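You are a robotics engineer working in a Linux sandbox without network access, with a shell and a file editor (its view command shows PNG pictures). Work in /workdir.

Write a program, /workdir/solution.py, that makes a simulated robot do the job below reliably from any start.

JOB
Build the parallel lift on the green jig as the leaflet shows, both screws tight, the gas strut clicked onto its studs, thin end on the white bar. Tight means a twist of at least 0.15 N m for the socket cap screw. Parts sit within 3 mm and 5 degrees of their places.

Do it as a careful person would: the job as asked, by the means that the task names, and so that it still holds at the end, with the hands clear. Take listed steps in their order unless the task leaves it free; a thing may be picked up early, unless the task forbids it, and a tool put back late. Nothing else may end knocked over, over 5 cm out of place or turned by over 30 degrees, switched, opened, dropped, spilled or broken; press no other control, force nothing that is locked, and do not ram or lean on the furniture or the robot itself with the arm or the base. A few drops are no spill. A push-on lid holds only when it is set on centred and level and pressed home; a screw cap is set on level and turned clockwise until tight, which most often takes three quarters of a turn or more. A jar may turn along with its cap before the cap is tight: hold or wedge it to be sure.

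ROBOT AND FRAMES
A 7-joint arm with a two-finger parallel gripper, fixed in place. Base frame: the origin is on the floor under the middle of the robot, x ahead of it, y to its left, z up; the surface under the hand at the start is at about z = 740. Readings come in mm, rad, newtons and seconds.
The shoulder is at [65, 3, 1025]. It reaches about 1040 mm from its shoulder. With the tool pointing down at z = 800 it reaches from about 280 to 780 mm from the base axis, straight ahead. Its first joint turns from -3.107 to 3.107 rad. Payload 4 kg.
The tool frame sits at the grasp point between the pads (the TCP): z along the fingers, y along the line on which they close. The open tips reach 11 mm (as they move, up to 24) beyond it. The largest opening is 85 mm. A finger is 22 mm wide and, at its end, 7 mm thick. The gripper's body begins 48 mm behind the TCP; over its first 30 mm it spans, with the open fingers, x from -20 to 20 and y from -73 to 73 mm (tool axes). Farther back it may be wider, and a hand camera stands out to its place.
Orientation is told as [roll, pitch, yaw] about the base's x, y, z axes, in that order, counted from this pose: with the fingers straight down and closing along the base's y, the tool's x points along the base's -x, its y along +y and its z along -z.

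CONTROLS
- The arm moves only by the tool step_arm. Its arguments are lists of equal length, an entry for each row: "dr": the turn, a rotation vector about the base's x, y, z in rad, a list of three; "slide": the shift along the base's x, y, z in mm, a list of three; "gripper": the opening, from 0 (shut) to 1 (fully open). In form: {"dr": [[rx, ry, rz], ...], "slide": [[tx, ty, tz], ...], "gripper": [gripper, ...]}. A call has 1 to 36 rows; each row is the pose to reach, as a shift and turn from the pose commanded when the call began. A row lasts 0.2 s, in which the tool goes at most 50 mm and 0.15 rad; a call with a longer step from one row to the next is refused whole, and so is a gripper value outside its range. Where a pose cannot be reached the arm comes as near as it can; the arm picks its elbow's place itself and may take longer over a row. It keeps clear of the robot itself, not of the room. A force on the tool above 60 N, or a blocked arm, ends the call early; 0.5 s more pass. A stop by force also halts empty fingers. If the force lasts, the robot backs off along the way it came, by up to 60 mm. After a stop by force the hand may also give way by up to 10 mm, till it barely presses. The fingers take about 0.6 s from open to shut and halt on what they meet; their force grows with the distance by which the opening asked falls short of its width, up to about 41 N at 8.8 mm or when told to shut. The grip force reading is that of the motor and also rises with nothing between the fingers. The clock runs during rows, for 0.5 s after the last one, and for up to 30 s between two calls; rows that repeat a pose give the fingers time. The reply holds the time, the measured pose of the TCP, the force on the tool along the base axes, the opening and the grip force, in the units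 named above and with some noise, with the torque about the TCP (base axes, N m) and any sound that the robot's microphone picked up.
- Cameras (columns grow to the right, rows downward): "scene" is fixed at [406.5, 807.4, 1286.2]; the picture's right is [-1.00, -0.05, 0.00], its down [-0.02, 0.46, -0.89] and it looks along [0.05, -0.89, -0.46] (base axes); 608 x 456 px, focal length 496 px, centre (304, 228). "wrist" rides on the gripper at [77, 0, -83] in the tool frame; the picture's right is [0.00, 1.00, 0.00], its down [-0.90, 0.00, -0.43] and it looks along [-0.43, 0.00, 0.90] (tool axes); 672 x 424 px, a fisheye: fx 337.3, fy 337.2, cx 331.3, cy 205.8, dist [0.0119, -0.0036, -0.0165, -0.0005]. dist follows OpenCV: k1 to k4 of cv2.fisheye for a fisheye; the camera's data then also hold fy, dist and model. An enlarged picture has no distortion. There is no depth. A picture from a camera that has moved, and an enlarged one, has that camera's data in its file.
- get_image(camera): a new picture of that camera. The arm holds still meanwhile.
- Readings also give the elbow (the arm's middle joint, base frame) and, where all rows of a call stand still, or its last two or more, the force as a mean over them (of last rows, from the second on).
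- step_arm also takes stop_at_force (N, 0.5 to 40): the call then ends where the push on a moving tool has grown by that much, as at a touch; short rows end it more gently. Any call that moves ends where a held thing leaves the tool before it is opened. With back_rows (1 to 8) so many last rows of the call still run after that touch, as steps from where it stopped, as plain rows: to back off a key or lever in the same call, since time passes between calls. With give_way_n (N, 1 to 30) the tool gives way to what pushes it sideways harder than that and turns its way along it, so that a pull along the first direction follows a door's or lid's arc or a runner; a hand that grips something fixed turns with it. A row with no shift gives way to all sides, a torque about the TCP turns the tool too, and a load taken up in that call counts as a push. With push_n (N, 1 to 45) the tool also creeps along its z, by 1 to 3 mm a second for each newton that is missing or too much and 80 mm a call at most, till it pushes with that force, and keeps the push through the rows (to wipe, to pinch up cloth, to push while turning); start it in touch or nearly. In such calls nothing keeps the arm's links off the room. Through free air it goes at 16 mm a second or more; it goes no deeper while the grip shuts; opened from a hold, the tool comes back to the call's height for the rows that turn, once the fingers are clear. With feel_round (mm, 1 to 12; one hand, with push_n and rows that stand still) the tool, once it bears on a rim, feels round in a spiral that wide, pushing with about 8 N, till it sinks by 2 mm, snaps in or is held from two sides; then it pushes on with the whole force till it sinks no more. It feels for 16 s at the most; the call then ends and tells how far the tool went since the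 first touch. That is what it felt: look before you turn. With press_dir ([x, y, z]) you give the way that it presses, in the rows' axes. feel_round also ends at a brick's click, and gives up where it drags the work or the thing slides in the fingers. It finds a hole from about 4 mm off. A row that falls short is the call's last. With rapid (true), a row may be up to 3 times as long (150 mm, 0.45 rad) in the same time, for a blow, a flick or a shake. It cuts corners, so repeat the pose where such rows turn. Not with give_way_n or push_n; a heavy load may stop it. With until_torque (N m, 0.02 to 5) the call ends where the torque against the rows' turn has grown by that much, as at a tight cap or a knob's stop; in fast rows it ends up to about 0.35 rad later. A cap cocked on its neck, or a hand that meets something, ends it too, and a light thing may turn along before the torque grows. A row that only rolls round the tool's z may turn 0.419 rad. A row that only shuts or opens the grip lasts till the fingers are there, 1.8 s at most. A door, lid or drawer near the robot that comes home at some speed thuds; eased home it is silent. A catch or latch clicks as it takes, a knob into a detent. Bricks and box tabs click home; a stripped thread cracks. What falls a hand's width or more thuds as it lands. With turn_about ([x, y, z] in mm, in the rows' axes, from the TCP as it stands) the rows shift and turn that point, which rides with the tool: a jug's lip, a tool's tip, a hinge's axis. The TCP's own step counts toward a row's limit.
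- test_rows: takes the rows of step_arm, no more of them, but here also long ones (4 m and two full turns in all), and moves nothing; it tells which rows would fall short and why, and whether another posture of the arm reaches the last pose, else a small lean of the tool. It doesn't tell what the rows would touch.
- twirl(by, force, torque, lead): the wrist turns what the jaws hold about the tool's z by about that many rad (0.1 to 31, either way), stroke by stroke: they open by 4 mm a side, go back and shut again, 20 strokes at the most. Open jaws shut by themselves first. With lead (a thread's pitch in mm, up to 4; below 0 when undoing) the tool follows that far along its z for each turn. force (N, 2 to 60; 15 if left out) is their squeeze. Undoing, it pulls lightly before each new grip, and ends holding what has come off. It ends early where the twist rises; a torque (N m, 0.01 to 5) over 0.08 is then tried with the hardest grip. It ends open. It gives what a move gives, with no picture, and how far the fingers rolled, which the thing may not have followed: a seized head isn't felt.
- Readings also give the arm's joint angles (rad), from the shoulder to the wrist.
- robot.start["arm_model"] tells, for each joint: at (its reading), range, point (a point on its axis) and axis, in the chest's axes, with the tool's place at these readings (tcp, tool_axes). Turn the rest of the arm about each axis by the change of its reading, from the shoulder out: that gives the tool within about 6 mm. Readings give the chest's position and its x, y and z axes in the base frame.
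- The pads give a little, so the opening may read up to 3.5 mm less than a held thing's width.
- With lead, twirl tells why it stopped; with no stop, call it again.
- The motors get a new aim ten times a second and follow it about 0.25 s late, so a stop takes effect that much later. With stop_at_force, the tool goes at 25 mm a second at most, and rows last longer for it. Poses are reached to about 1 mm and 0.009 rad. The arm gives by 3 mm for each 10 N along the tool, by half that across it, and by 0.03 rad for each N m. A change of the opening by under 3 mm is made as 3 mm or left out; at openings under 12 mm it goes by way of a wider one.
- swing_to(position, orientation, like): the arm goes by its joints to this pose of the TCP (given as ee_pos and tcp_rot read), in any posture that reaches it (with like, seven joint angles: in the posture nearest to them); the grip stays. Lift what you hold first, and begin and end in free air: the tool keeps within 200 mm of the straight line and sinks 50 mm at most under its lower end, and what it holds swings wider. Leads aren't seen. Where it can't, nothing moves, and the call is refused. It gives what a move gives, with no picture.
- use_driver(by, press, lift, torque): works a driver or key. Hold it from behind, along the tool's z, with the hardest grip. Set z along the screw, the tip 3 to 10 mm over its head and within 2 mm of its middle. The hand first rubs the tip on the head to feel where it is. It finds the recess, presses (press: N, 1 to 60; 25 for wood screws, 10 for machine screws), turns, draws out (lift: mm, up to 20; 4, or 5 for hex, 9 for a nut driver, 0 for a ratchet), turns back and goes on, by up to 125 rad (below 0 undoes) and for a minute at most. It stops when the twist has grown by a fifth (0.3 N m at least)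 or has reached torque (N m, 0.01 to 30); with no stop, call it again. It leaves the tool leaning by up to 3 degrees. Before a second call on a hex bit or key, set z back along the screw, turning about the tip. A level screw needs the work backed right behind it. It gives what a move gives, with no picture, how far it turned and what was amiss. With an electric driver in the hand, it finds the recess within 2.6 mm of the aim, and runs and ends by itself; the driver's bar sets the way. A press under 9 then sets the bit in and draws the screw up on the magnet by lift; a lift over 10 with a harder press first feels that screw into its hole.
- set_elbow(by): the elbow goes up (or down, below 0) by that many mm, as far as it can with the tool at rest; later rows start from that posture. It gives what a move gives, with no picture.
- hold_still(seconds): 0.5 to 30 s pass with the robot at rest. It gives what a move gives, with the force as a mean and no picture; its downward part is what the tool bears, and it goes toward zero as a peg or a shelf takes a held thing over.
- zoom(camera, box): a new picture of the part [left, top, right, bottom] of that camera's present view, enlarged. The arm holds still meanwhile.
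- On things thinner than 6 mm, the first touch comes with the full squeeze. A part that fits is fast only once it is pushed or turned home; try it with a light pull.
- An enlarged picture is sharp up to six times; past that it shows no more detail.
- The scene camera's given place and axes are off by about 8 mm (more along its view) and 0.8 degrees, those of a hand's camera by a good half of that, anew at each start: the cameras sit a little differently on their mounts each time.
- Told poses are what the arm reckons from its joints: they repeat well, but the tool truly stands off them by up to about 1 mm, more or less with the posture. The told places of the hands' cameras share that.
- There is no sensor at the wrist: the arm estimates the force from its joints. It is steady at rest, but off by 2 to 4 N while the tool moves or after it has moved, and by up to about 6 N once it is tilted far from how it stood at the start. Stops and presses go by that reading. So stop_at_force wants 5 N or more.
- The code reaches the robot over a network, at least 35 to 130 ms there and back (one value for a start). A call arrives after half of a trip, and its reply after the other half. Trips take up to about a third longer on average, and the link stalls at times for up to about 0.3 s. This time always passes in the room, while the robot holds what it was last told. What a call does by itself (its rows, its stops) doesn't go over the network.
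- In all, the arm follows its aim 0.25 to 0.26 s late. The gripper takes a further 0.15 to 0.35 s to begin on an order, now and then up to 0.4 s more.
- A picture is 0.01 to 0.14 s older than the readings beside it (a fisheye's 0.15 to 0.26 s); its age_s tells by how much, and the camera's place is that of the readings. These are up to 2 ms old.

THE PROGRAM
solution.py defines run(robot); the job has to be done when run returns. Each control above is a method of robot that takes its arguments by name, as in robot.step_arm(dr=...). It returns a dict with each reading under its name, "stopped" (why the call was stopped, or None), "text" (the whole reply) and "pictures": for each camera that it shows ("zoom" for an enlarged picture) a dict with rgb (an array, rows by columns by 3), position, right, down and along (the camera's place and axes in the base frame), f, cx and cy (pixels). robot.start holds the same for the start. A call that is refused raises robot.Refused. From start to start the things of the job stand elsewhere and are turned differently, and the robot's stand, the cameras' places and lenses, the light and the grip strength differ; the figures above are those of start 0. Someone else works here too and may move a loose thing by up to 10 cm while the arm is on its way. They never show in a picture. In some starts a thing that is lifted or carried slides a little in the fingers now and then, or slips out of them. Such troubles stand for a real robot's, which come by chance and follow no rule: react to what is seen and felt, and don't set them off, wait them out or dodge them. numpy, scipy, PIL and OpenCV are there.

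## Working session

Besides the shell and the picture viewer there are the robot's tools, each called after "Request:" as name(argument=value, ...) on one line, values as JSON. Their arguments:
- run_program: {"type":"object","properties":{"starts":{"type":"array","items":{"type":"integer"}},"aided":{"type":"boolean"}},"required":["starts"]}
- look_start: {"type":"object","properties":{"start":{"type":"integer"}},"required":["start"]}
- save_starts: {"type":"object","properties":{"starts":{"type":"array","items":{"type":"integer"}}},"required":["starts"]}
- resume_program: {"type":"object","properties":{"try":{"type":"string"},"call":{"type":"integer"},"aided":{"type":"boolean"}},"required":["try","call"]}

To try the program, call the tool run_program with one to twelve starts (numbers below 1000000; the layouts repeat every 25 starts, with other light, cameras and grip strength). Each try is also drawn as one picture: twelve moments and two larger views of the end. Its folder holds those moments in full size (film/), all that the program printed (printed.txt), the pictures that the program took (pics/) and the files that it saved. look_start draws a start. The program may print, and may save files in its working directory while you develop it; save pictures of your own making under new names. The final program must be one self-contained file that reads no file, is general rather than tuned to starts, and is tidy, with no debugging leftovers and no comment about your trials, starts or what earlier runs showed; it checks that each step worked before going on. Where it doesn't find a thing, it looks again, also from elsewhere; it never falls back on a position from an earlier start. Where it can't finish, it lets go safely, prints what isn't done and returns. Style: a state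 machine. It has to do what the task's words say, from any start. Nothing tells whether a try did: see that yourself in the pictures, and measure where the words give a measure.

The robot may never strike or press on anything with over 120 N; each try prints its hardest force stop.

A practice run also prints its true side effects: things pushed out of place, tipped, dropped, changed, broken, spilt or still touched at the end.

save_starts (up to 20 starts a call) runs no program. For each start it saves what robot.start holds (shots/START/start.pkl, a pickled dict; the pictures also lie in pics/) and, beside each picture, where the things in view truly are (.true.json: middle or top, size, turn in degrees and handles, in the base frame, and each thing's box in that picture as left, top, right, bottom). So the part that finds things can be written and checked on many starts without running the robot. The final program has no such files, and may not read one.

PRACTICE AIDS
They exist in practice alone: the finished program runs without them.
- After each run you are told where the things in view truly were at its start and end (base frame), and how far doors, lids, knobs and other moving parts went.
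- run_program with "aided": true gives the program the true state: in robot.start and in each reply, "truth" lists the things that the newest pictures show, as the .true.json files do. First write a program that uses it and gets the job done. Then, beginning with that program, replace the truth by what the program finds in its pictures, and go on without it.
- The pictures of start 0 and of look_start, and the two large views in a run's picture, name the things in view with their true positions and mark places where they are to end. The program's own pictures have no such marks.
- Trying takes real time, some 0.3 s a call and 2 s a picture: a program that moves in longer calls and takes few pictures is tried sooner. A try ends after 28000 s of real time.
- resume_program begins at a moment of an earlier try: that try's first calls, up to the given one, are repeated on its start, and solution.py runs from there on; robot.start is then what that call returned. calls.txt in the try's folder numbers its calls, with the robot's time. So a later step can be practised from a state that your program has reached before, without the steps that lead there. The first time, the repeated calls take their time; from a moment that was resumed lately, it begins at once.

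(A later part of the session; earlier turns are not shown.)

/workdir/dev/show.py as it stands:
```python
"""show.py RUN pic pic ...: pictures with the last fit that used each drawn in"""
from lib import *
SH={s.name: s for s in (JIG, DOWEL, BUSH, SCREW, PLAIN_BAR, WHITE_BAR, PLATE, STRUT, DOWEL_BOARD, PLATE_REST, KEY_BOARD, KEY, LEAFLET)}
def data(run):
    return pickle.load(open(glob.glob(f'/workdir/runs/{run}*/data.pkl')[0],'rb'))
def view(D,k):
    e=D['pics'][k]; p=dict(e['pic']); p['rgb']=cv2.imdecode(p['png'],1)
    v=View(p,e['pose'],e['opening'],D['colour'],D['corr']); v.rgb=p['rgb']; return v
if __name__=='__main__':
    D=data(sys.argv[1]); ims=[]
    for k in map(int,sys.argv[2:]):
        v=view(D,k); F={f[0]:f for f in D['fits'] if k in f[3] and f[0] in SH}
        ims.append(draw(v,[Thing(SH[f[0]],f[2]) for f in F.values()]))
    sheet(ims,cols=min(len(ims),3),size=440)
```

```bash
cd /workdir; cat src/d_vision.py
```

```text
# ---------------------------------------------------------------------------------------
# Seeing
# ---------------------------------------------------------------------------------------

# Each colour as ranges of (lightness, warmth, greenness), counted from the table's own.
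COLOURS = {"table": ((-9, 9), (-0.16, 0.2), (-0.09, 0.09)),
           "brass": ((-9, 9), (0.22, 9), (0.07, 9)),
           "orange": ((-9, 9), (0.55, 9), (-9, 0.1)),
           "blue": ((-9, 9), (-9, -0.8), (-9, 9)),
           "green": ((-0.9, 9), (-0.8, -0.2), (0.07, 9)),
           "neutral": ((-9, 9), (-0.8, -0.16), (-9, 0.06)),
           "steel": ((-0.5, 9), (-0.8, -0.16), (-9, 0.06)),
           "white": ((0.15, 9), (-0.8, -0.16), (-9, 0.06)),
           "grey": ((-0.6, 0.2), (-0.8, -0.16), (-9, 0.07)),
           "black": ((-9, -0.6), (-0.8, 0.1), (-9, 0.09))}
PALE = {None, "steel", "neutral", "white", "grey"}
SHADED = {"white": "neutral", "grey": "neutral"}
COLOUR_BLUR = (0.16, 0.1, 0.04)
EDGE_WEIGHTS = np.array([1.0, 1.5, 2.0])
WORK_AREA = (660, 0), np.array([450, 750])
PERCHES = (0, 8, 16, 24, 32, 40, 48, 56)
SIGHT_STEPS = np.array([1, 2.5, 5, 8, 12, 17, 23, 30, 38, 48, 60, 75, 90, 110])[:, None, None]


def colour_features(rgb):
    r, g, b = cv2.split(np.log(cv2.GaussianBlur(rgb.astype(np.float32), (0, 0), 0.7) + 6))
    return cv2.merge([(r + g + b) / 3, r - b, g - (r + b) / 2])


def colour_of(block, at):
    """Steel is told from the table by its hue alone, from the black parts by its lightness too."""
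    return "neutral" if block.colour == "steel" and at[2, 3] < TABLE_HEIGHT + 6.5 else block.colour


def alike(colour, other):
    return colour == other or {colour, other} <= PALE or {colour, other} == {"neutral", "black"}


def table_colour(pictures):
    """The table is the warmest of the large surfaces in view."""
    pixels = np.vstack([colour_features(p["rgb"])[::6, ::6].reshape(-1, 3) for p in pictures])
    counts, bins = np.histogram(pixels[:, 1], np.arange(-0.5, 1.5, 0.02))
    counts = ndimage.gaussian_filter1d(counts.astype(float), 1.5)
    peaks = (counts == ndimage.maximum_filter1d(counts, 9)) & (counts > 0.15 * counts.max())
    warmth = bins[np.flatnonzero(peaks)[-1]] + 0.01
    return np.median(pixels[np.abs(pixels[:, 1] - warmth) < 0.06], axis=0)


class View:
    """An enlarged picture of the wrist camera."""

    def __init__(self, picture, tool, opening, table, correction=np.eye(4)):
        self.told = pose(picture["position"],
                         np.c_[picture["right"], picture["down"], picture["along"]])
        self.camera = self.told @ correction
        self.f = picture["f"]
        self.middle = np.array([picture["cx"], picture["cy"]]) - 0.5
        self.features = colour_features(picture["rgb"]) - np.float32(table)
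        self.size = np.array(self.features.shape[1::-1])
        self.tool, self.maps = tool, {}
        self.clear = 1 - self.cover([apply(tool, part) for part in finger_parts(opening)], 1.5)

    @property
    def eye(self):
        return self.camera[:3, 3]

    def project(self, points):
        p = apply(inverse(self.camera), points)
        return self.middle + self.f * p[..., :2] / np.maximum(p[..., 2:], 1.0)

    def scale(self, points):
        """Pixels to the millimetre at these points."""
        return self.f / np.maximum(apply(inverse(self.camera), points)[..., 2], 1.0)

    def cover(self, clouds, margin):
        """A mask of the convex hulls of point clouds, grown by a margin in mm."""
        mask = np.zeros(self.size[::-1], np.uint8)
        for cloud in clouds:
            cloud = cloud[self.scale(cloud) < self.f / 20]
            if len(cloud) > 2:
                hull = cv2.convexHull(np.int32(np.clip(self.project(cloud), -9000, 9000)))
                cv2.fillConvexPoly(mask, hull, 1)
                grown = int(2 * margin * np.median(self.scale(cloud))) + 1
                cv2.polylines(mask, [hull], True, 1, min(grown, 200))
        return mask.astype(np.float32)

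    def colour(self, name):
        """How well each pixel suits a colour, from 0 to 1."""
        if name not in self.maps:
            suits = np.ones(self.size[::-1], np.float32)
            for x, (low, high), blur in zip(cv2.split(self.features), COLOURS[name], COLOUR_BLUR):
                suits *= np.clip(np.minimum(x - low, high - x) / (2 * blur) + 0.5, 0, 1)
            self.maps = dict([*self.maps.items()][-2:] + [(name, suits)])
        return self.maps[name]

    def shows(self, points, border=4):
        uv = self.project(points).reshape(-1, 2)
        inside = np.all((uv > border) & (uv < self.size - 1 - border), axis=1)
        return inside & (sample(self.clear, uv[:, None])[:, 0] > 0.99)

    def flatten(self, image, corner, size, step, height):
        """The image as it falls on a level plane, with columns along x and rows along y."""
        intrinsic = np.array([[self.f, 0, self.middle[0]], [0, self.f, self.middle[1]], [0, 0, 1]])
        plane = self.camera[:3, :3].T @ np.c_[EX * step, EY * step, np.r_[corner, height] - self.eye]
        blur = 0.4 * step * self.f / abs(self.eye[2] - height)
        flat = cv2.warpPerspective(cv2.GaussianBlur(image, (0, 0), blur), intrinsic @ plane,
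                                   tuple(size), flags=cv2.INTER_LINEAR | cv2.WARP_INVERSE_MAP)
        columns, rows = np.ogrid[:size[0], :size[1]]
        return flat * (plane[2, 0] * columns + plane[2, 1] * rows + plane[2, 2] > 0).T


def sample(image, uv):
    uv = np.float32(uv)
    return cv2.remap(image, uv[..., 0], uv[..., 1], cv2.INTER_LINEAR,
                     borderMode=cv2.BORDER_REPLICATE)


class Outline:
    """The edges of a thing that a view should show."""

    def __init__(self, thing, view, others=()):
        eye = apply(inverse(thing.pose), view.eye)
        pieces = [(*block.silhouette(eye), SHADED.get(block.colour, colour_of(block, thing.pose)) or "")
                  for block in thing.shape.blocks if block.colour != "bulk"]
        pieces += [(ring.points, ring.tangents, "" if ring.solid else "hole")
                   for ring in thing.shape.rings if eye[2] > ring.centre[2]]
        points = apply(thing.pose, np.vstack([piece[0] for piece in pieces]))
        tangents = np.vstack([piece[1] for piece in pieces]) @ thing.pose[:3, :3].T
        colours = np.concatenate([[piece[2]] * len(piece[0]) for piece in pieces])
        sight = points + SIGHT_STEPS * unit(view.eye - points)
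        exposed = np.ones(len(points), bool)
        if thing.shape.blocks:
            exposed = thing.distance(sight).min(axis=0) > -0.8
        seen = exposed & view.shows(points)
        for other in others:
            if (other is not thing and np.linalg.norm(other.centre - thing.centre)
                    < other.shape.radius + thing.shape.radius + 60):
                seen &= other.distance(sight).min(axis=0) > -0.5
        self.view, self.share = view, seen.sum() / max(exposed.sum(), 1)
        self.points, self.colours = points[seen], colours[seen]
        self.uv, self.scale = view.project(self.points), view.scale(self.points)
        run = unit(view.project(self.points + 0.1 * tangents[seen]) - self.uv)
        self.outward = np.c_[-run[:, 1], run[:, 0]]

    def across(self, offsets):
        """Pixels at offsets in mm from each edge point, outward."""
        return self.uv[:, None] + np.multiply.outer(self.scale, offsets)[..., None] * self.outward[:, None]

    def own_colour(self, offsets):
        result = np.zeros((len(self.points), len(offsets)))
        for name in set(self.colours) & set(COLOURS):
            of = self.colours == name
            result[of] = sample(self.view.colour(name), self.across(offsets)[of])
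        return result

    def strength(self, offsets, blur):
        """How much the picture looks like this edge at each offset, from 0 to 1."""
        sigma = max(blur, 0.9 / self.scale.mean()) / (offsets[1] - offsets[0])

        def step(profile):
            return ndimage.gaussian_filter1d(profile, sigma, axis=1, order=1) * sigma * 2.5

        change = step(sample(self.view.features, self.across(offsets)))
        size = np.linalg.norm(change * EDGE_WEIGHTS, axis=2)
        hole = self.colours == "hole"
        size[hole] *= np.where(change[hole, :, 0] > 0, 1.0, 0.3)
        coloured = np.isin(self.colours, list(COLOURS))[:, None]
        return (np.where(coloured, 0.5, 1.0) * size / (size + 0.3)
                + 0.5 * np.clip(-step(self.own_colour(offsets)), 0, 1))

    def response(self, centre, freedom):
        """How far each edge point moves outward for a step along each freedom."""
        moves = freedom[:, None, 3:] + np.cross(freedom[:, None, :3], self.points - centre)
        shift = (self.view.project(self.points + 0.1 * moves) - self.uv) / 0.1
        return (np.sum(shift * self.outward, axis=2) / self.scale).T


def freedoms(thing, shifts=(EX, EY), turns=(EZ,)):
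    """Ways in which a thing may be off, each scaled to move it by about a millimetre."""
    if thing.shape.round_about_z:
        turns = [axis for axis in turns if abs(unit(axis) @ thing.pose[:3, 2]) < 0.9]
    return np.array([np.r_[0, 0, 0, shift] for shift in shifts]
                    + [np.r_[axis / thing.shape.radius, 0, 0, 0] for axis in turns])


def nudged(thing, twist):
    turn = rot(twist[:3])
    return pose(thing.centre + twist[3:] - turn @ thing.centre, turn) @ thing.pose


def fit(thing, views, reach, freedom=None, others=()):
    """Moves a thing by up to about reach till its edges lie on those in the views."""
    thing = Thing(thing.shape, thing.pose, 0.0)
    freedom = freedoms(thing) if freedom is None else freedom
    dice = np.random.default_rng(0)
    for span in [s for s in (reach, reach / 2.5, reach / 6) if s > 0.9] + [0.8, 0.5]:
        outlines = [o for o in (Outline(thing, v, others) for v in views) if len(o.points) > 5]
        if not outlines:
            return thing
        offsets = np.linspace(-2 * span - 0.6, 2 * span + 0.6, 101)
        strength = np.vstack([o.strength(offsets, span / 7) for o in outlines])
        response = np.vstack([o.response(thing.centre, freedom) for o in outlines])
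        rows, best = np.arange(len(strength))[:, None], np.zeros(len(freedom))
        for spread, count in ((1.0, 1200), (0.35, 300), (0.12, 200), (0.04, 100), (0.015, 100)):
            trials = best + dice.uniform(-1, 1, (count, len(best))) * span * spread
            trials[0] = best
            at = np.clip((response @ trials.T - offsets[0]) / (offsets[1] - offsets[0]), 0, 99.99)
            index = at.astype(int)
            value = strength[rows, index] + (at - index) * np.diff(strength)[rows, index]
            merit = value.mean(axis=0) - 0.004 * np.sum((trials / span) ** 2, axis=1)
            best = trials[merit.argmax()]
        thing.pose = nudged(thing, best @ freedom)
    thing.sharpness = merit.max()
    thing.score, thing.share = agreement(thing, views, others)
    return thing


def agreement(thing, views, others=()):
    """How well the colours on both sides of a thing's outline suit it, and how much is seen."""
    votes, share = [np.zeros(8)], 0.0
    for view in views:
        outline = Outline(thing, view, others)
        coloured = np.isin(outline.colours, list(COLOURS))
        if coloured.any():
            depth = max(1.0, 1.8 / outline.scale.mean(), thing.shape.radius / 60)
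            sides = outline.own_colour(depth * np.array([-1.6, -1.0, 1.0, 1.6]))[coloured]
            votes.append(np.clip(sides[:, :2].max(axis=1) - sides[:, 2:].min(axis=1), 0, 1))
        share = max(share, outline.share)
    return np.concatenate(votes).mean(), share


def chart(views, colour, corner, size, step, height, known=()):
    """A level map of a colour from all views: 1 where it is, -1 where not, 0 where unseen.

    Known things are left out where they hide that level or could be taken for the colour.
    """
    total, weight = np.zeros((2, size[1], size[0]), np.float32)
    x, y = np.meshgrid(*(c + step * np.arange(n, dtype=np.float32) for c, n in zip(corner, size)))
    hiding = []
    for thing, block in [(thing, block) for thing in known for block in thing.shape.blocks]:
        corners = apply(thing.pose, block.corners)
        if alike(colour, block.colour):
            hiding.append(corners)
        elif corners[:, 2].max() > height - 2:
            hiding.append(np.maximum(corners, [-np.inf, -np.inf, height]))
    for view in views:
        clear = view.clear * (1 - view.cover(hiding, 1.0))
        steep = 1 / (1 + ((x - view.eye[0]) ** 2 + (y - view.eye[1]) ** 2)
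                     / (view.eye[2] - height) ** 2) ** 3
        total += steep * view.flatten(clear * (2 * view.colour(colour) - 1), corner, size, step, height)
        weight += steep * view.flatten(clear, corner, size, step, height)
    return total / (weight + 0.02)


def stencils(shape, at, step, height):
    """For each colour of a shape, weights that reward it inside and punish it around."""
    half = int((shape.radius + 12) / step) + 2
    centre = apply(at, shape.centre)
    names = sorted({colour_of(block, at) for block in shape.blocks} & set(COLOURS))
    painted = np.zeros((2 * half + 1,) * 2, np.uint8)
    for block in shape.blocks:
        corners = apply(at, block.corners)
        corners = corners[corners[:, 2] < height + 45]
        if colour_of(block, at) in names:
            hull = cv2.convexHull(np.int32(((corners - centre)[:, :2] / step + half) * 16))
            cv2.fillConvexPoly(painted, hull, 1 + names.index(colour_of(block, at)), shift=4)
    result = {}
    for k, name in enumerate(names):
        inside = painted == k + 1
        gap = ndimage.distance_transform_edt(painted == 0 if name == "neutral" else ~inside)
        around = (gap > 0) & (ndimage.distance_transform_edt(~inside) <= 4)
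        result[name] = np.float32(inside / inside.sum() - around / around.sum()) / 2 / len(names)
    return result


def table_outline(views, jig):
    """The convex outline of the table on which the jig stands, as far as it is seen."""
    corner, size, step = np.array([100, -1000]), (300, 500), 4
    bare = chart(views, "table", corner, size, step, TABLE_HEIGHT) > 0.3
    bare = ndimage.binary_opening(bare, iterations=1)
    under_jig = np.zeros(bare.shape, np.uint8)
    cv2.fillConvexPoly(under_jig, cv2.convexHull(np.int32((jig.corners[:, :2] - corner) / step)), 1)
    patches, _ = ndimage.label(bare | ndimage.binary_dilation(under_jig, iterations=6))
    rows, columns = np.nonzero(bare & (patches == patches[under_jig > 0][0]))
    return cv2.convexHull(np.float32(corner + step * np.c_[columns, rows]))[:, 0]


def candidates(shape, rest, floor, views, centre, extent, count, known, table=None):
    """The best matches for a shape in one resting pose, on a map round a centre."""
    base = raised(rest, floor)
    tops = [apply(base, b.corners)[:, 2] for b in shape.blocks if b.colour]
    height = max(tops[0].max() - 3, floor + 4) if shape is not LEAFLET else floor + 4
    step = np.clip(shape.radius / 22, 1.2, 4.0)
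    corner = np.asarray(centre[:2]) - extent
    size = np.int32(2 * np.asarray(extent) / step * np.ones(2))
    charts, best, best_yaw = {}, np.full(size[::-1], -1.0, np.float32), np.zeros(size[::-1])
    on_table = np.full(size[::-1], table is None, np.float32)
    if table is not None:
        cv2.fillConvexPoly(on_table, np.int32(np.round((table - corner) / step)), 1)
    for yaw in shape.yaws(rest):
        score = 0
        for name, weights in stencils(shape, flat_pose(0, 0, 0, yaw) @ base, step, height).items():
            if name not in charts:
                charts[name] = np.minimum(chart(views, name, corner, size, step, height, known),
                                          2 * on_table - 1)
            score = score + cv2.filter2D(charts[name], -1, weights, borderType=cv2.BORDER_CONSTANT)
        best_yaw[score > best] = yaw
        best = np.maximum(best, score)
    peaks = np.argwhere((best == ndimage.maximum_filter(best, 9)) & (best > 0.2))
    found = []
    for row, column in sorted(peaks, key=lambda p: -best[p[0], p[1]])[:count]:
        thing = Thing(shape, flat_pose(0, 0, 0, best_yaw[row, column]) @ base, best[row, column])
        thing.pose = shifted(thing.pose, np.r_[corner + step * np.array([column, row])
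                                               - thing.centre[:2], 0])
        found.append(thing)
    return found


def reversed_thing(thing):
    return Thing(thing.shape, nudged(thing, np.r_[EZ * np.pi, 0, 0, 0]))


def best_views(thing, views, count=2):
    """The views that show most of a thing, and most steeply."""
    def merit(view):
        return view.shows(thing.corners).mean() * (1 + unit(view.eye - thing.centre)[2])
    return [view for view in sorted(views, key=merit, reverse=True)[:count] if merit(view) > 0.3]


def mark_at(ring, at, views, reach, others):
    """Where the middle of a ring of a thing at a known pose really lies, or None."""
    mark = Thing(Shape("mark", [], [ring]), at)
    mark = fit(mark, views, reach, freedoms(mark, turns=()), others)
    return mark.centre if mark.share > 0.6 and mark.sharpness > 0.3 else None


def sight_jig(jig, view):
    """The pixels at which a view shows the jig's holes."""
    jig = fit(jig, [view], 22, freedoms(jig, turns=()))
    jig = fit(jig, [view], 10, freedoms(jig, (EX, EY, EZ)))
    marks = [(ring, mark_at(ring, jig.pose, [view], 1.5, [jig])) for ring in JIG.rings]
    return [(view, ring.centre, view.project(at)) for ring, at in marks
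            if at is not None and jig.score > 0.5]


def calibrate(jig, sightings, height_doubt):
    """Finds how the camera really sits on its mount, and the jig's exact pose with it."""
    views = list({id(s[0]): s[0] for s in sightings}.values())

    def unpack(x):
        return pose(x[:3], rot(x[3:6] / 1000)), nudged(jig, np.r_[0, 0, x[6] / 1000, x[7:10]])

    def misfit(x):
        correction, at = unpack(x)
        errors = [x[:3] / 6, x[3:6] / 10, [x[9] / height_doubt], x[10:] / 0.4]
        for view, point, pixel in sightings:
            slip = x[10:].reshape(-1, 3)[views.index(view)]
            p = apply(inverse(view.told @ correction), apply(at, point) + slip)
            errors.append((p[:2] - (pixel - view.middle) / view.f * p[2]) / 0.15)
        return np.concatenate(errors)

    result = least_squares(misfit, np.zeros(10 + 3 * len(views)), loss="soft_l1", f_scale=2.0)
    return (*unpack(result.x), 0.15 * np.median(np.abs(result.fun[-2 * len(sightings):])))


def refine(thing, views, reach, others):
    """Fits a rough match, whichever way round suits best."""
    views = best_views(thing, views, 3)
    trials = [thing]
    if thing.shape.spin == np.pi and len(thing.shape.yaws(thing.pose)) > 1:
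        trials.append(reversed_thing(thing))
    if thing.shape is LEAFLET:
        trials = [Thing(LEAFLET, thing.pose @ pose(EY * aside)) for aside in range(-120, 121, 40)]
    return max((fit(trial, views, reach, None, others) for trial in trials),
               key=lambda t: t.sharpness * len(t.shape.blocks) + t.score)


def overlaps(thing, other):
    if thing.shape is other.shape and np.linalg.norm((thing.centre - other.centre)[:2]) < 9:
        return True
    return (np.mean(other.distance(thing.corners * 0.6 + thing.centre * 0.4) < 0) > 0.25
            and not (other.shape is DOWEL_BOARD and thing.upright))


def distinct(things, known):
    """Drops each thing that takes the room of a known one, or of one before it in the list."""
    kept = []
    for thing in things:
        if not any(overlaps(thing, other) for other in kept + known):
            kept.append(thing)
    return kept


def find(shape, views, centre, extent, floors, known, count, table):
    """Things of a shape round a centre that are not among the known ones, the best first.

    The floors are the heights on which to seek it, a list for each of its rests.
    """
    rough = [thing for rest, heights in zip(shape.rests, floors) for floor in heights
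             for thing in candidates(shape, rest, floor, views, centre, extent, count + 3, known, table)]
    fitted = [(refine(thing, views, 4 + shape.radius / 14, known), thing.score) for thing in rough]
    fitted.sort(key=lambda pair: -pair[0].merit - pair[1])
    return distinct([thing for thing, _ in fitted if thing.score > 0.3], known)


def levelled(thing):
    return Thing(thing.shape, nudged(thing, np.r_[-thing.slope, 0, 0, 0]))


def fit_anyhow(thing, views, reach, others):
    """Fits a thing that may lie at any height and slope; if it is nearly level, it is put so."""
    for span in (reach, reach / 3):
        shape = thing.shape
        along = level(bearing(thing.pose[:3, 2 if shape.round_about_z else 0]))
        turns = [EZ, np.cross(EZ, along)]
        if not shape.round_about_z or abs(thing.pose[2, 2]) > 0.7:
            turns.append(along * max(1, shape.radius / 25))
        thing = fit(thing, views, span, freedoms(thing, (EX, EY, EZ), turns), others)
    if np.abs(levelled(thing).corners - thing.corners).max() < 1.5:
        thing.pose = levelled(thing).pose
    return thing


def is_borne(thing, things, floor):
    """Whether a thing touches the table or another thing, and is not sunk into one."""
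    shell = thing.shell
    gaps = np.min([shell[:, 2] - floor] + [other.distance(shell) for other in things], axis=0)
    return gaps.min() < 4 and np.percentile(gaps, 15) > -4


def mimics(thing, views, known):
    """Whether all views show a piece of a known thing, like it in colour, just where it seems to be."""
    rays = [thing.centre + np.outer(np.arange(-10, 35, 2), unit(thing.centre - view.eye))
            for view in views]
    return any(all(block.distance(apply(inverse(other.pose), ray)).min() < 1.5 for ray in rays)
               for other in known for block in other.shape.blocks
               if alike(thing.shape.blocks[0].colour, block.colour) and block.half[1] < 12)


def find_fallen(shape, views, floor, known, table, places):
    """Things of a shape that lie on others or lean on them, or have dropped into their places."""
    reach, flat = 4 + shape.radius / 14, []
    for rest in shape.rests:
        rough = sorted((thing for perch in PERCHES for thing in candidates(
            shape, rest, floor + perch, views, *WORK_AREA, 4, known, table)), key=lambda t: -t.score)
        flat += sorted((refine(thing, views, reach, known) for thing in rough[:14]),
                       key=lambda t: -t.merit)[:6]
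    free, placed = ([fit_anyhow(thing, best_views(thing, views, 4), reach, known) for thing in trials]
                    for trials in (flat, [Thing(shape, at) for at in places]))
    strays = [thing for thing in flat + free if distinct([thing], known)
              and not (shape.round_about_z and mimics(thing, best_views(thing, views, 3), known))]
    return [thing for thing in strays + placed if thing.confirmed and is_borne(thing, known, floor)]


def relocate(thing, views, others):
    """Fits a thing that lies about where it is thought to, in close views."""
    trials = [fit(thing, views, 7, None, others)]
    if thing.shape.round_about_z:
        floors = [[thing.rest_height]] * thing.shape.fair_rests
        trials += [near for near in find(thing.shape, views, thing.centre, 45, floors, others, 0, None)
                   if np.linalg.norm(near.centre - thing.centre) < 25]
    return max(trials, key=lambda t: t.merit)


def relocate_anyhow(thing, views, others, floor):
    """Fits a thing that may have fallen, unless it looks as good lying flat on the table."""
    shape, trials = thing.shape, [thing]
    if shape.round_about_z:
        trials += [near for rest in shape.rests for near in candidates(
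            shape, rest, thing.corners[:, 2].min(), views, thing.centre, 30, 1, others)]
    elif shape.upsets:
        trials += [Thing(shape, nudged(thing, np.r_[thing.pose[:3, 0] * roll, 0, 0, 0]))
                   for roll in (0.8, -0.8, *ANY_SIDE)]
    free = max((fit_anyhow(trial, views, 7, others) for trial in trials),
               key=lambda t: t.sharpness * 3 + t.score - 0.04 * t.upset)
    flat = levelled(free)
    flat.pose = raised(flat.pose, floor - flat.rest_height)
    flat = fit(flat, views, 2, None, others)
    near = np.abs(flat.corners - free.corners).max() < 3.5
    return flat if near or flat.sharpness > 0.88 * free.sharpness and flat.share > 0.8 * free.share else free


def slide_in_hand(thing, view):
    """How far a held thing has slid down between the pads, where the view shows that clearly."""
    slides = np.arange(-1.5, 14.0)
    sharpness = np.array([fit(Thing(thing.shape, raised(thing.pose, -slide)), [view], 1.0,
                              freedoms(thing, (EX, EY, EZ / 2), ())).sharpness for slide in slides])
    clear = sharpness.max() > max(sharpness[slides < 2].max() + 0.025, thing.shape.least_sharpness)
    return slides[sharpness.argmax()] if clear else 0.0
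```

```bash
cd /workdir; cat lg.sh; cat dev/hook.py; cat dev/drop.py; cat dev/t23.py; ls runs | tail -12; ls runs/036_start41 | head
```

```text
#!/bin/bash
# lg.sh RUN [from-regex] [to-regex] : log without plain moves ; ALL=1 keeps them
f=$(ls -d /workdir/runs/$1*/log.txt | head -1)
awk -v a="${2:-.}" -v b="${3:-NEVERMATCH}" '!on && $0~a {on=1} on && $0~b {exit} on' $f | if [ -n "$ALL" ]; then grep -v " zoom "; else grep -v " zoom \| step_arm n[0-9]* .* j2 [-0-9.]* *$"; fi | cut -c1-${W:-170}


# ======================= development only =======================
import pickle, time, base64
np.set_printoptions(precision=2, suppress=True, linewidth=200)
LOGF, MEDDLE = [], []
def log(*a):
    LOGF.append(' '.join(str(x) for x in a))
class Proxy:
    def __init__(s, r):
        s.r, s.n, s.start, s.Refused, s.truth, s.pics = r, 0, r.start, r.Refused, {}, []
    def __getattr__(s, name):
        def call(**kw):
            s.n += 1
            for f in MEDDLE: f(s, name, kw)
            o = getattr(s.r, name)(**kw)
            if name == 'zoom':
                s.truth = o.get('truth') or []
                log('   #%d zoom pic%d' % (s.n, len(s.pics)))
            else:
                extra = {k: v for k, v in kw.items() if k not in ('dr', 'slide', 'gripper', 'like', 'position', 'orientation')}
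                log('   #%d %s n%d %s pos %s F %s w %.1f j2 %.2f %s %s' % (s.n, name, len(kw.get('slide', [])), extra or '', np.array(o['ee_pos']), np.array(o['wrist_force']), o['width'], o['joint angles'][2], o.get('stopped') or '', o.get('heard') or ''))
                if 'feel_round' in kw or name == 'twirl' or o['stopped']: log('      TEXT', o['text'].replace('\n', ' | ').split('chest axes')[-1][50:])
            if JOB and JOB[0].load and o.get('truth') and 'ee_pos' in o:
                T = pose(o['ee_pos'], Rotation.from_euler('xyz', o['tcp_rot']).as_matrix() @ TOOL_DOWN); c = apply(T @ JOB[0].load.pose, JOB[0].load.shape.centre)
                word = {'plain bar': 'plain', 'white bar': 'studded', 'plate': 'lift side plate'}.get(JOB[0].load.shape.name, JOB[0].load.shape.name)
                for t in sorted([t for t in o['truth'] if word in t['name'] and 'board' not in t['name']], key=lambda t: np.linalg.norm(t['centre'] - c))[:1]:
                    log('      HELD', t['name'], 'at', t['centre'], 'in tool', (t['centre'] - c) @ T[:3, :3], 'yaw', t['yaw'], 'tilt', t['tilt'], 'belief tilt %.0f' % np.degrees(np.arccos(np.clip((T @ JOB[0].load.pose)[2, 2], -1, 1))))
            return o
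        return call
SHAPES = {s.name: s for s in (JIG, DOWEL, BUSH, SCREW, PLAIN_BAR, WHITE_BAR, PLATE, STRUT, DOWEL_BOARD, PLATE_REST, KEY_BOARD, KEY, LEAFLET)}
def snapshot(j):
    return dict(jig=j.jig.pose, corr=j.eye.correction, colour=j.eye.table_colour, table=j.planner.table, floor=j.planner.floor,
                loose=[(t.shape.name, t.pose) for t in j.planner.things if t not in j.built], surveys=j.surveys,
                slots=[{k: v for k, v in vars(s).items() if isinstance(v, (bool, int, float, np.floating, np.ndarray)) and k not in ('entry', 'catch', 'push')} | dict(at=s.pose) for s in j.slots], asked=j.hand.asked_opening,
                start={k: j.robot.start[k] for k in ('arm_model', 'chest position')}, lens={k: j.eye.lens[k] for k in ('f', 'cx', 'cy')})
def restore(j, s):
    j.jig = Thing(JIG, s['jig']); j.eye.correction, j.eye.table_colour = s['corr'], s['colour']
    j.planner.table, j.planner.floor, j.surveys = s['table'], s['floor'], s['surveys']
    j.slots = slots_on(j.jig); j.hand.asked_opening = s['asked']
    for slot, d in zip(j.slots, s['slots']):
        d = dict(d); slot.thing.pose = d.pop('at'); vars(slot).update(d)
    j.planner.things = j.built + [Thing(SHAPES[n], p) for n, p in s['loose']]
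def short(t):
    return '%s %s yaw %.1f sc %.2f sh %.2f wk %.2f share %.2f' % (t.shape.name, t.centre, np.degrees(bearing(t.pose[:3, 0] if t.upright else t.pose[:3, 2])), t.score, t.sharpness, np.linalg.norm(t.slope), t.share)
_fit, QUIET = fit, [0]
def fit(thing, views, reach, freedom=None, others=()):
    r = _fit(thing, views, reach, freedom, others)
    if not QUIET[0]:
        log('      fit r%.1f f%s' % (reach, '-' if freedom is None else len(freedom)), short(r), 'moved', r.centre - thing.centre, 'turn %.1f' % np.degrees(angle_between(r.pose, thing.pose)), 'pics', [v.number for v in views])
        FITS.append((thing.shape.name, thing.pose, r.pose, [v.number for v in views], [(o.shape.name, o.pose) for o in others]))
    return r
FITS = []
def hush(f):
    def g(*a, **k):
        QUIET[0] += 1
        try: return f(*a, **k)
        finally: QUIET[0] -= 1
    return g
find, sight_jig, find_fallen = hush(find), hush(sight_jig), hush(find_fallen)
_slide = hush(slide_in_hand)
def slide_in_hand(t, v):
    r = _slide(t, v); log('      SLIDE', r); return r
_shoot, _develop = Eye.shoot, Eye.develop
def shoot(s, box):
    o = _shoot(s, box); o[0]['number'] = len(s.robot.pics)
    s.robot.pics.append(dict(pic={k: v for k, v in o[0].items() if k != 'rgb'} | dict(png=cv2.imencode('.png', o[0]['rgb'])[1]), pose=o[1], opening=o[2], truth=s.robot.truth, call=s.robot.n, load=JOB[0].load and (JOB[0].load.shape.name, o[1] @ JOB[0].load.pose)))
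    return o
def develop(s, shot):
    v = _develop(s, shot); v.number = shot[0]['number']; return v
Eye.shoot, Eye.develop = shoot, develop
SNAPS, JOB = {}, []
def traced(name):
    f = getattr(Job, name)
    @functools.wraps(f)
    def g(j):
        t0 = time.process_time()
        log('==', name, j.slot.name if j.slot else '', 'after call', j.robot.n)
        if name == 'choose': SNAPS[j.robot.n] = snapshot(j)
        if STOP and name == 'choose' and any(s.name == STOP and s.done for s in j.slots): return None
        if STOP == name: return None
        try: return f(j)
        except Exception as e:
            log('!!', name, repr(e)); raise
        finally:
            if name in ('choose', 'inspect') and j.move:
                m = j.move; T = m.source.at @ m.grasp.tool; U = m.target.at @ m.grasp.tool
                log('   move', m.thing.shape.name, m.thing.centre, 'final' if m.final else 'stage', 'cost %.1f+%.1f+%.1f' % (m.grasp.cost, m.source.cost, m.target.cost), 'open', m.source.opening, m.target.opening, 'from', j.hand.polar(T), 'to', j.hand.polar(U))
            if name == 'measure_jig': log('   cal', j.eye.correction[:3, 3], rotvec(j.eye.correction[:3, :3]) * 1000, short(j.jig))
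            if name == 'find_parts':
                for t in j.planner.things: log('      ', short(t))
            if time.process_time() - t0 > 4: log('   cpu %.0f s' % (time.process_time() - t0))
    setattr(Job, name, g)
_push = Job.push_down
def push_down(j, *a, **k):
    r = _push(j, *a, **k); log('   PUSHED proud %.2f' % r); return r
Job.push_down = push_down
for _n in STATES: traced(_n)
def run(robot):
    p = Proxy(robot)
    if RESUME:
        s = pickle.loads(base64.b64decode(RESUME)); p.n = s['call']
        p.start = {**s['start'], **robot.start, 'pictures': {'wrist': dict(s['lens'], rgb=np.zeros((424, 672, 3)))}}
        p.start.update(s['start'])
        if 'ee_pos' not in p.start: p.start.update({k: v for k, v in p.hold_still(seconds=0.5).items() if k != 'pictures'})
    j = Job(p); JOB.append(j)
    if RESUME:
        restore(j, s); j.wake = j.choose
    try: j.run()
    except Exception:
        import traceback; log(traceback.format_exc()); print(traceback.format_exc()[-700:])
    finally:
        open('log.txt', 'w').write('\n'.join(LOGF) + '\n')
        pickle.dump(dict(pics=p.pics, fits=FITS, snaps=SNAPS, corr=j.eye.correction, colour=j.eye.table_colour), open('data.pkl', 'wb'))

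# drops parts in mid-carry (practice only)
DROP = dict(dice=None, done=set(), plan=None, load=None)
def meddle(p, name, kw):
    j = JOB[0] if JOB else None
    if not j or name != 'step_arm' or not j.load: return
    if DROP['dice'] is None: DROP['dice'] = np.random.default_rng(int(abs(j.jig.pose[0, 3]) * 1000) % 100000)
    dice = DROP['dice']
    if DROP['load'] is not j.load:
        DROP['load'] = j.load
        p_drop = {'dowel': 0.08, 'bush': 0.15, 'screw': 0.4, 'plate': 0.45, 'strut': 0.8}.get(j.load.shape.name, 0.25)
        goal = apply(j.move.target.at, j.load.shape.centre)
        DROP['plan'] = None
        if j.slot.name not in DROP['done'] and j.move.final and dice.random() < p_drop:
            DROP['plan'] = dice.uniform(10, min(230, np.linalg.norm((goal - j.hand.place)[:2]))), goal
    if DROP['plan'] and len(kw['slide']) > 5:
        within, goal = DROP['plan']
        near = np.flatnonzero(np.linalg.norm((j.hand.place + np.array(kw['slide']) - goal)[:, :2], axis=1) < within + 30)
        if len(near):
            k = min(near[0], len(kw['slide']) - 3)
            for key in ('slide', 'dr'): kw[key] = kw[key][:k + 3] + kw[key][k + 2:k + 3] * 3
            kw['gripper'] = kw['gripper'][:k] + [(j.move.grasp.width + 8) / 85] * 4 + [0.0] * 2
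            DROP['plan'] = None; DROP['done'].add(j.slot.name)
            log('   DROPPED', j.slot.name, 'near', j.hand.place + kw['slide'][k + 1], 'pic', len(p.pics))
MEDDLE.append(meddle)
"""world(RUN, call): Job restored from the snapshot at a choose state"""
from show import *
class R:
    Refused=KeyError
    def __init__(s,n): s.start=pickle.load(open(f'/workdir/shots/{n}/start.pkl','rb'))
_D={}
def job(run,call=None):
    D=_D[run]=_D.get(run) or data(run); call=call or max(D['snaps']); s=D['snaps'][call]
    j=Job(R(4)); j.hand.shoulder=np.array(s['start']['chest position'])+np.r_[s['start']['arm_model']['point'][0][:2],0]
    j.jig = Thing(JIG, s['jig']); j.eye.correction, j.eye.table_colour = s['corr'], s['colour']
    j.planner.table, j.planner.floor = s['table'], s['floor']; j.slots = slots_on(j.jig)
    for slot, d in zip(j.slots, s['slots']):
        d = dict(d); slot.thing.pose = d.pop('at'); vars(slot).update(d)
    j.planner.things = j.built + [Thing(SH[n], p) for n, p in s['loose']]
    j.slot=next((x for x in j.slots if not x.done),None)
    return j,D
def sh(t): return '%s %s tilt %.0f post %d sc %.2f sh %.2f'%(t.shape.name,t.centre,np.degrees(angle_from_up(t.pose[:3,2])),t.posture,t.score,t.sharpness)
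def mv(m): return m and (m.grasp.use,m.grasp.width,'final' if m.final else 'stage','%.1f+%.1f+%.1f'%(m.grasp.cost,m.source.cost,m.target.cost),apply(m.target.at,m.thing.shape.centre))
035_start26
035_start28
035_start31
035_start33
035_start37
035_start41
036_start26
036_start28
036_start31
036_start33
036_start37
036_start41
calls.txt
data.pkl
film
film.png
log.txt
pics
printed.txt
solution.py
```

```bash
cd /workdir; grep -n -i "not home\|drop\|TROUBLE\|moved" runs/036_start41/log.txt | cut -c1-200 | head -60
```

```text
27:      fit r25.0 f4 jig [ 646.37 -146.61  781.8 ] yaw -0.0 sc 0.89 sh 0.56 wk 0.00 share 0.99 moved [ 0.37 -0.61 12.2 ] turn 0.0 pics [10]
28:      fit r25.0 f4 jig [ 646.43 -146.68  781.69] yaw 180.0 sc 0.78 sh 0.47 wk 0.00 share 0.99 moved [ 0.43 -0.68 12.09] turn 0.0 pics [10]
84:      fit r7.0 f- dowel [504.27 193.52 769.68] yaw 0.0 sc 0.94 sh 0.59 wk 0.00 share 0.87 moved [ 0.06 -0.24  0.  ] turn 0.0 pics [17]
85:      fit r3.0 f- dowel board [532.39 218.43 747.18] yaw -90.2 sc 0.70 sh 0.82 wk 0.00 share 0.10 moved [-0.21 -0.24  0.  ] turn 0.1 pics [17]
90:      fit r3.0 f3 dowel [504.25 193.58 769.47] yaw 0.0 sc 0.63 sh 0.44 wk 0.00 share 0.86 moved [-0.02  0.06 -0.22] turn 0.0 pics [17, 18]
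91:      fit r0.5 f- dowel [504.19 193.7  769.47] yaw 0.0 sc 0.28 sh 0.33 wk 0.00 share 0.84 moved [-0.06  0.12  0.  ] turn 0.0 pics [18]
101:      fit r4.0 f2 jig [ 647.15 -150.4   769.78] yaw 0.0 sc 0.85 sh 0.40 wk 0.00 share 0.08 moved [1.13 0.   0.  ] turn 0.0 pics [19]
102:      fit r1.8 f2 mark [729.26 -26.02 758.78] yaw 0.0 sc 0.00 sh 0.55 wk 0.00 share 1.00 moved [-0.82  0.04  0.  ] turn 0.0 pics [19]
167:      fit r7.0 f- dowel [503.99 143.44 769.68] yaw 0.0 sc 0.94 sh 0.58 wk 0.00 share 0.87 moved [-0.   -0.16  0.  ] turn 0.0 pics [21]
168:      fit r3.0 f- dowel board [532.39 218.42 747.18] yaw -90.3 sc 0.81 sh 0.79 wk 0.00 share 0.19 moved [-0.21 -0.24  0.  ] turn 0.1 pics [21]
173:      fit r3.0 f3 dowel [504.   143.42 769.68] yaw 0.0 sc 0.66 sh 0.47 wk 0.00 share 0.87 moved [ 0.02 -0.03 -0.  ] turn 0.0 pics [21, 22]
174:      fit r0.5 f- dowel [504.03 143.39 769.68] yaw 0.0 sc 0.33 sh 0.37 wk 0.00 share 0.85 moved [ 0.03 -0.03  0.  ] turn 0.0 pics [22]
184:      fit r4.0 f2 jig [ 645.98 -150.58  769.78] yaw 0.0 sc 0.80 sh 0.37 wk 0.00 share 0.10 moved [-0.04 -0.17  0.  ] turn 0.0 pics [23]
185:      fit r1.8 f2 mark [638.87 -26.26 758.78] yaw 0.0 sc 0.00 sh 0.54 wk 0.00 share 1.00 moved [-0.05  0.02  0.  ] turn 0.0 pics [23]
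246:      fit r7.0 f- dowel [504.25 243.73 769.68] yaw 0.0 sc 0.94 sh 0.56 wk 0.00 share 0.87 moved [-0.2 -0.1  0. ] turn 0.0 pics [25]
247:      fit r3.0 f- dowel board [532.13 221.04 747.18] yaw -90.2 sc 0.70 sh 0.82 wk 0.00 share 0.10 moved [-0.47  2.37  0.  ] turn 0.1 pics [25]
252:      fit r3.0 f3 dowel [504.29 243.73 769.95] yaw 0.0 sc 0.64 sh 0.35 wk 0.00 share 0.87 moved [0.04 0.   0.26] turn 0.0 pics [25, 26]
253:      fit r0.5 f- dowel [504.89 243.36 769.95] yaw 0.0 sc 0.28 sh 0.34 wk 0.00 share 0.85 moved [ 0.6  -0.37  0.  ] turn 0.0 pics [26]
264:      fit r4.0 f2 jig [ 645.98 -150.44  769.78] yaw 0.0 sc 0.89 sh 0.44 wk 0.00 share 0.09 moved [-0.04 -0.03  0.  ] turn 0.0 pics [27]
265:      fit r1.8 f2 mark [ 653.04 -274.73  758.78] yaw 0.0 sc 0.00 sh 0.60 wk 0.00 share 1.00 moved [0. 0. 0.] turn 0.0 pics [27]
332:      fit r7.0 f- dowel [504.44 293.59 769.68] yaw 0.0 sc 0.93 sh 0.58 wk 0.00 share 0.87 moved [-0.17 -0.3   0.  ] turn 0.0 pics [29]
333:      fit r3.0 f- dowel board [532.11 218.45 747.18] yaw -90.2 sc 0.80 sh 0.80 wk 0.00 share 0.18 moved [-0.49 -0.21  0.  ] turn 0.1 pics [29]
338:      fit r3.0 f3 dowel [504.44 293.49 769.9 ] yaw 0.0 sc 0.70 sh 0.42 wk 0.00 share 0.87 moved [-0.   -0.1   0.22] turn 0.0 pics [29, 30]
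339:      fit r0.5 f- dowel [504.51 293.33 769.9 ] yaw 0.0 sc 0.41 sh 0.36 wk 0.00 share 0.85 moved [ 0.07 -0.16  0.  ] turn 0.0 pics [30]
349:      fit r4.0 f2 jig [ 646.18 -150.35  769.78] yaw 0.0 sc 0.90 sh 0.48 wk 0.00 share 0.11 moved [0.16 0.05 0.  ] turn 0.0 pics [31]
350:      fit r1.8 f2 mark [ 563.2  -274.7   758.78] yaw 0.0 sc 0.00 sh 0.60 wk 0.00 share 1.00 moved [-0.05  0.    0.  ] turn 0.0 pics [31]
417:      fit r7.0 f- plain bar [ 449.08 -161.08  750.18] yaw 83.9 sc 0.86 sh 0.53 wk 0.00 share 0.32 moved [-0.15 -0.21  0.  ] turn 0.0 pics [33, 34]
418:      fit r3.0 f- screw [515.07 -51.55 745.74] yaw 170.4 sc 0.52 sh 0.21 wk 0.00 share 0.30 moved [ 0.3  -1.18  0.  ] turn 4.7 pics [33, 34]
423:      fit r3.0 f4 plain bar [ 449.13 -161.1   750.59] yaw 83.9 sc 0.94 sh 0.54 wk 0.00 share 0.32 moved [ 0.05 -0.02  0.41] turn 0.0 pics [33, 34, 35]
424:      fit r0.5 f- plain bar [ 449.25 -161.09  750.59] yaw 83.8 sc 0.89 sh 0.63 wk 0.00 share 0.32 moved [0.12 0.01 0.  ] turn 0.0 pics [35]
491:      fit r3.0 f- dowel [ 563.35 -275.25  773.68] yaw 0.0 sc 0.90 sh 0.60 wk 0.00 share 0.63 moved [ 0.15 -0.55  0.  ] turn 0.0 pics [37]
492:      fit r4.5 f2 plain bar [ 601.56 -151.51  770.18] yaw -107.0 sc 0.28 sh 0.48 wk 0.00 share 0.31 moved [ 0.54 -1.08  0.  ] turn 0.0 pics [37]
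495:      fit r3.0 f- dowel [639.15 -25.98 773.68] yaw 0.0 sc 0.90 sh 0.60 wk 0.00 share 0.63 moved [0.28 0.28 0.  ] turn 0.0 pics [38]
496:      fit r4.5 f2 plain bar [ 601.81 -151.05  770.18] yaw -107.0 sc 0.33 sh 0.50 wk 0.00 share 0.30 moved [ 0.79 -0.62  0.  ] turn 0.0 pics [38]
504:      fit r7.0 f- white bar [625.24 182.96 759.78] yaw 88.1 sc 0.86 sh 0.63 wk 0.00 share 0.21 moved [-0.3   0.29  0.  ] turn 0.1 pics [39, 40]
505:      fit r3.0 f- dowel board [528.96 216.65 747.18] yaw -90.2 sc 0.62 sh 0.43 wk 0.00 share 0.07 moved [-3.64 -2.01  0.  ] turn 0.0 pics [39, 40]
510:      fit r3.0 f4 white bar [625.28 182.98 760.18] yaw 88.1 sc 0.94 sh 0.63 wk 0.00 share 0.26 moved [0.05 0.02 0.4 ] turn 0.0 pics [39, 40, 41]
511:      fit r0.5 f- white bar [625.37 182.94 760.18] yaw 88.1 sc 0.89 sh 0.68 wk 0.00 share 0.26 moved [ 0.09 -0.04  0.  ] turn 0.0 pics [41]
518:   DROPPED white bar near [ 693.01 -112.29  842.81] pic 42
521:!! aim Trouble('the arm did not get where it was sent (None)')
576:      fit r7.0 f- white bar [731.74 -88.77 775.3 ] yaw 11.8 sc 0.87 sh 0.40 wk 0.05 share 0.15 moved [-0.26 -0.73  0.  ] turn 0.0 pics [52, 53]
585:      fit r7.0 f6 white bar [732.81 -89.03 771.94] yaw 12.1 sc 0.86 sh 0.35 wk 0.08 share 0.57 moved [ 1.07 -0.26 -3.36] turn 1.8 pics [52, 53, 54, 55, 56, 57]
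586:      fit r2.3 f6 white bar [732.81 -89.02 771.93] yaw 12.1 sc 0.86 sh 0.35 wk 0.08 share 0.57 moved [-0.    0.01 -0.  ] turn 0.0 pics [52, 53, 54, 55, 56, 57]
587:      fit r7.0 f6 white bar [727.   -89.23 763.62] yaw 14.7 sc 0.56 sh 0.18 wk 0.59 share 0.43 moved [ -4.74  -0.46 -11.68] turn 12.2 pics [52, 53, 54, 55, 56, 57]
588:      fit r2.3 f6 white bar [726.94 -89.17 763.43] yaw 14.8 sc 0.57 sh 0.18 wk 0.60 share 0.43 moved [-0.06  0.06 -0.19] turn 0.6 pics [52, 53, 54, 55, 56, 57]
589:      fit r7.0 f6 white bar [735.91 -87.56 779.12] yaw 10.3 sc 0.51 sh 0.14 wk 0.43 share 0.45 moved [4.17 1.21 3.82] turn 21.0 pics [52, 53, 54, 55, 56, 57]
590:      fit r2.3 f6 white bar [735.97 -87.84 779.13] yaw 10.2 sc 0.51 sh 0.15 wk 0.43 share 0.44 moved [ 0.06 -0.28  0.  ] turn 0.5 pics [52, 53, 54, 55, 56, 57]
591:      fit r7.0 f6 white bar [725.92 -89.22 765.21] yaw 136.4 sc 0.49 sh 0.19 wk 0.09 share 0.32 moved [ -5.82  -0.45 -10.09] turn 2.9 pics [52, 53, 54, 55, 56, 57]
592:      fit r2.3 f6 white bar [726.12 -88.73 764.7 ] yaw 117.4 sc 0.49 sh 0.20 wk 0.08 share 0.32 moved [ 0.19  0.49 -0.52] turn 1.7 pics [52, 53, 54, 55, 56, 57]
593:      fit r7.0 f6 white bar [727.66 -89.45 779.32] yaw 102.3 sc 0.50 sh 0.09 wk 0.09 share 0.36 moved [-4.08 -0.68  4.02] turn 2.8 pics [52, 53, 54, 55, 56, 57]
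594:      fit r2.3 f6 white bar [727.12 -90.2  779.77] yaw 102.4 sc 0.51 sh 0.09 wk 0.09 share 0.35 moved [-0.55 -0.75  0.44] turn 1.6 pics [52, 53, 54, 55, 56, 57]
595:      fit r7.0 f6 white bar [734.64 -87.99 779.87] yaw -168.3 sc 0.03 sh 0.08 wk 0.15 share 0.46 moved [2.9  0.78 4.57] turn 7.8 pics [52, 53, 54, 55, 56, 57]
596:      fit r2.3 f6 white bar [735.69 -87.19 778.95] yaw -169.3 sc 0.06 sh 0.09 wk 0.28 share 0.51 moved [ 1.04  0.79 -0.92] turn 7.7 pics [52, 53, 54, 55, 56, 57]
597:      fit r2.0 f- white bar [732.12 -91.15 754.18] yaw 11.5 sc 0.49 sh 0.15 wk 0.00 share 0.27 moved [-0.69 -2.13  0.  ] turn 0.6 pics [52, 53, 54, 55, 56, 57]
598:      fit r3.0 f- bush [729.19  56.39 752.68] yaw 0.0 sc 0.82 sh 0.31 wk 0.00 share 1.00 moved [-0.09  0.5   0.  ] turn 0.0 pics [52, 53, 54, 55, 56, 57]
604:      fit r3.0 f4 white bar [732.67 -88.46 772.28] yaw 12.1 sc 0.80 sh 0.36 wk 0.08 share 0.57 moved [-0.13  0.56  0.35] turn 0.0 pics [52, 53, 54, 55, 56, 57, 58]
605:      fit r0.5 f- white bar [732.35 -87.97 772.28] yaw 12.3 sc 0.58 sh 0.48 wk 0.08 share 0.37 moved [-0.33  0.49  0.  ] turn 0.3 pics [58]
682:      fit r7.0 f- white bar [704.34 344.29 759.78] yaw 179.0 sc 0.87 sh 0.60 wk 0.00 share 0.22 moved [-0.67 -0.34  0.  ] turn 0.0 pics [69, 70]
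691:      fit r7.0 f6 white bar [704.44 344.32 758.81] yaw 179.0 sc 0.92 sh 0.39 wk 0.00 share 0.50 moved [ 0.1   0.03 -0.98] turn 0.2 pics [69, 70, 71, 72, 73, 74]
692:      fit r2.3 f6 white bar [704.44 344.32 758.81] yaw 179.0 sc 0.92 sh 0.39 wk 0.00 share 0.50 moved [0. 0. 0.] turn 0.0 pics [69, 70, 71, 72, 73, 74]
```

```bash
cd /workdir; grep -n "^==\|^!!\|DROPPED\|PUSHED" runs/036_start41/log.txt | awk '/bush 2/{on=1} on' | cut -c1-150 | sed -n 1,95p
```

```text
1104:== inspect bush 2 after call 575
1109:== take bush 2 after call 577
1120:== aim bush 2 after call 584
1121:   DROPPED bush 2 near [577.27 -26.29 904.7 ] pic 119
1124:!! aim Trouble('the bush has left the fingers')
1125:== recover bush 2 after call 585
1126:== survey bush 2 after call 585
1147:== find_parts bush 2 after call 605
1170:== choose bush 2 after call 605
1173:== inspect bush 2 after call 606
1191:== take bush 2 after call 612
1201:== aim bush 2 after call 618
1210:== insert bush 2 after call 622
1260:== choose bush 2 after call 647
1263:== press_home bush 2 after call 648
1339:   PUSHED proud 17.38
1340:!! press_home Trouble('the bush 2 is not home (17.4 mm off its height)')
1341:== recover bush 2 after call 720
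1342:== survey bush 2 after call 720
1363:== find_parts bush 2 after call 740
1386:== choose bush 2 after call 740
1388:== press_home bush 2 after call 740
1430:   PUSHED proud 17.38
1431:== choose bush 2 after call 779
1433:== inspect bush 2 after call 779
1451:== take bush 2 after call 785
1461:== aim bush 2 after call 791
1468:== insert bush 2 after call 794
1506:== choose bush 2 after call 813
1508:== press_home bush 2 after call 813
1549:   PUSHED proud 19.38
1550:!! press_home Trouble('the bush 2 is not home (19.4 mm off its height)')
1551:== recover bush 2 after call 852
1552:== survey bush 2 after call 852
1573:== find_parts bush 2 after call 872
1596:== choose bush 2 after call 872
1598:== press_home bush 2 after call 872
1640:   PUSHED proud 18.78
1641:== choose bush 2 after call 911
1643:== inspect bush 2 after call 911
1661:== take bush 2 after call 917
1671:== aim bush 2 after call 923
1678:== insert bush 2 after call 926
1718:== choose bush 2 after call 946
1720:== press_home bush 2 after call 946
1762:   PUSHED proud 19.08
1763:!! press_home Trouble('the bush 2 is not home (19.1 mm off its height)')
1764:== recover bush 2 after call 985
1765:== survey bush 2 after call 985
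1786:== find_parts bush 2 after call 1005
1809:== choose bush 2 after call 1005
1811:== press_home bush 2 after call 1005
1852:   PUSHED proud 18.48
1853:== choose bush 2 after call 1045
1856:== inspect bush 2 after call 1046
1874:== take bush 2 after call 1052
1884:== aim bush 2 after call 1058
1891:== insert bush 2 after call 1061
1927:== choose bush 2 after call 1079
1929:== press_home bush 2 after call 1079
1973:   PUSHED proud 19.08
1974:!! press_home Trouble('the bush 2 is not home (19.1 mm off its height)')
1975:== recover bush 2 after call 1119
1976:== survey bush 2 after call 1119
1997:== find_parts bush 2 after call 1139
2020:== choose bush 2 after call 1139
2022:== press_home bush 2 after call 1139
2063:   PUSHED proud 18.68
2064:== choose bush 2 after call 1179
2066:== inspect bush 2 after call 1179
2084:== take bush 2 after call 1185
2094:== aim bush 2 after call 1191
2101:== insert bush 2 after call 1194
2139:== choose bush 2 after call 1213
2141:== press_home bush 2 after call 1213
2168:   PUSHED proud 18.78
2169:!! press_home Trouble('the bush 2 is not home (18.8 mm off its height)')
2170:== recover bush 2 after call 1237
2171:== survey bush 2 after call 1237
2192:== find_parts bush 2 after call 1257
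2215:== choose bush 2 after call 1257
2217:== press_home bush 2 after call 1257
2262:   PUSHED proud 0.18
2263:== choose bush 2 after call 1299
2265:== inspect bush 3 after call 1299
2270:== take bush 3 after call 1301
2280:== aim bush 3 after call 1307
2287:== insert bush 3 after call 1310
2331:== choose bush 3 after call 1332
2334:== press_home bush 3 after call 1333
2363:   PUSHED proud 0.18
2364:== choose bush 3 after call 1360
2367:== inspect bush 4 after call 1361
2373:== take bush 4 after call 1363
2383:== aim bush 4 after call 1369
```

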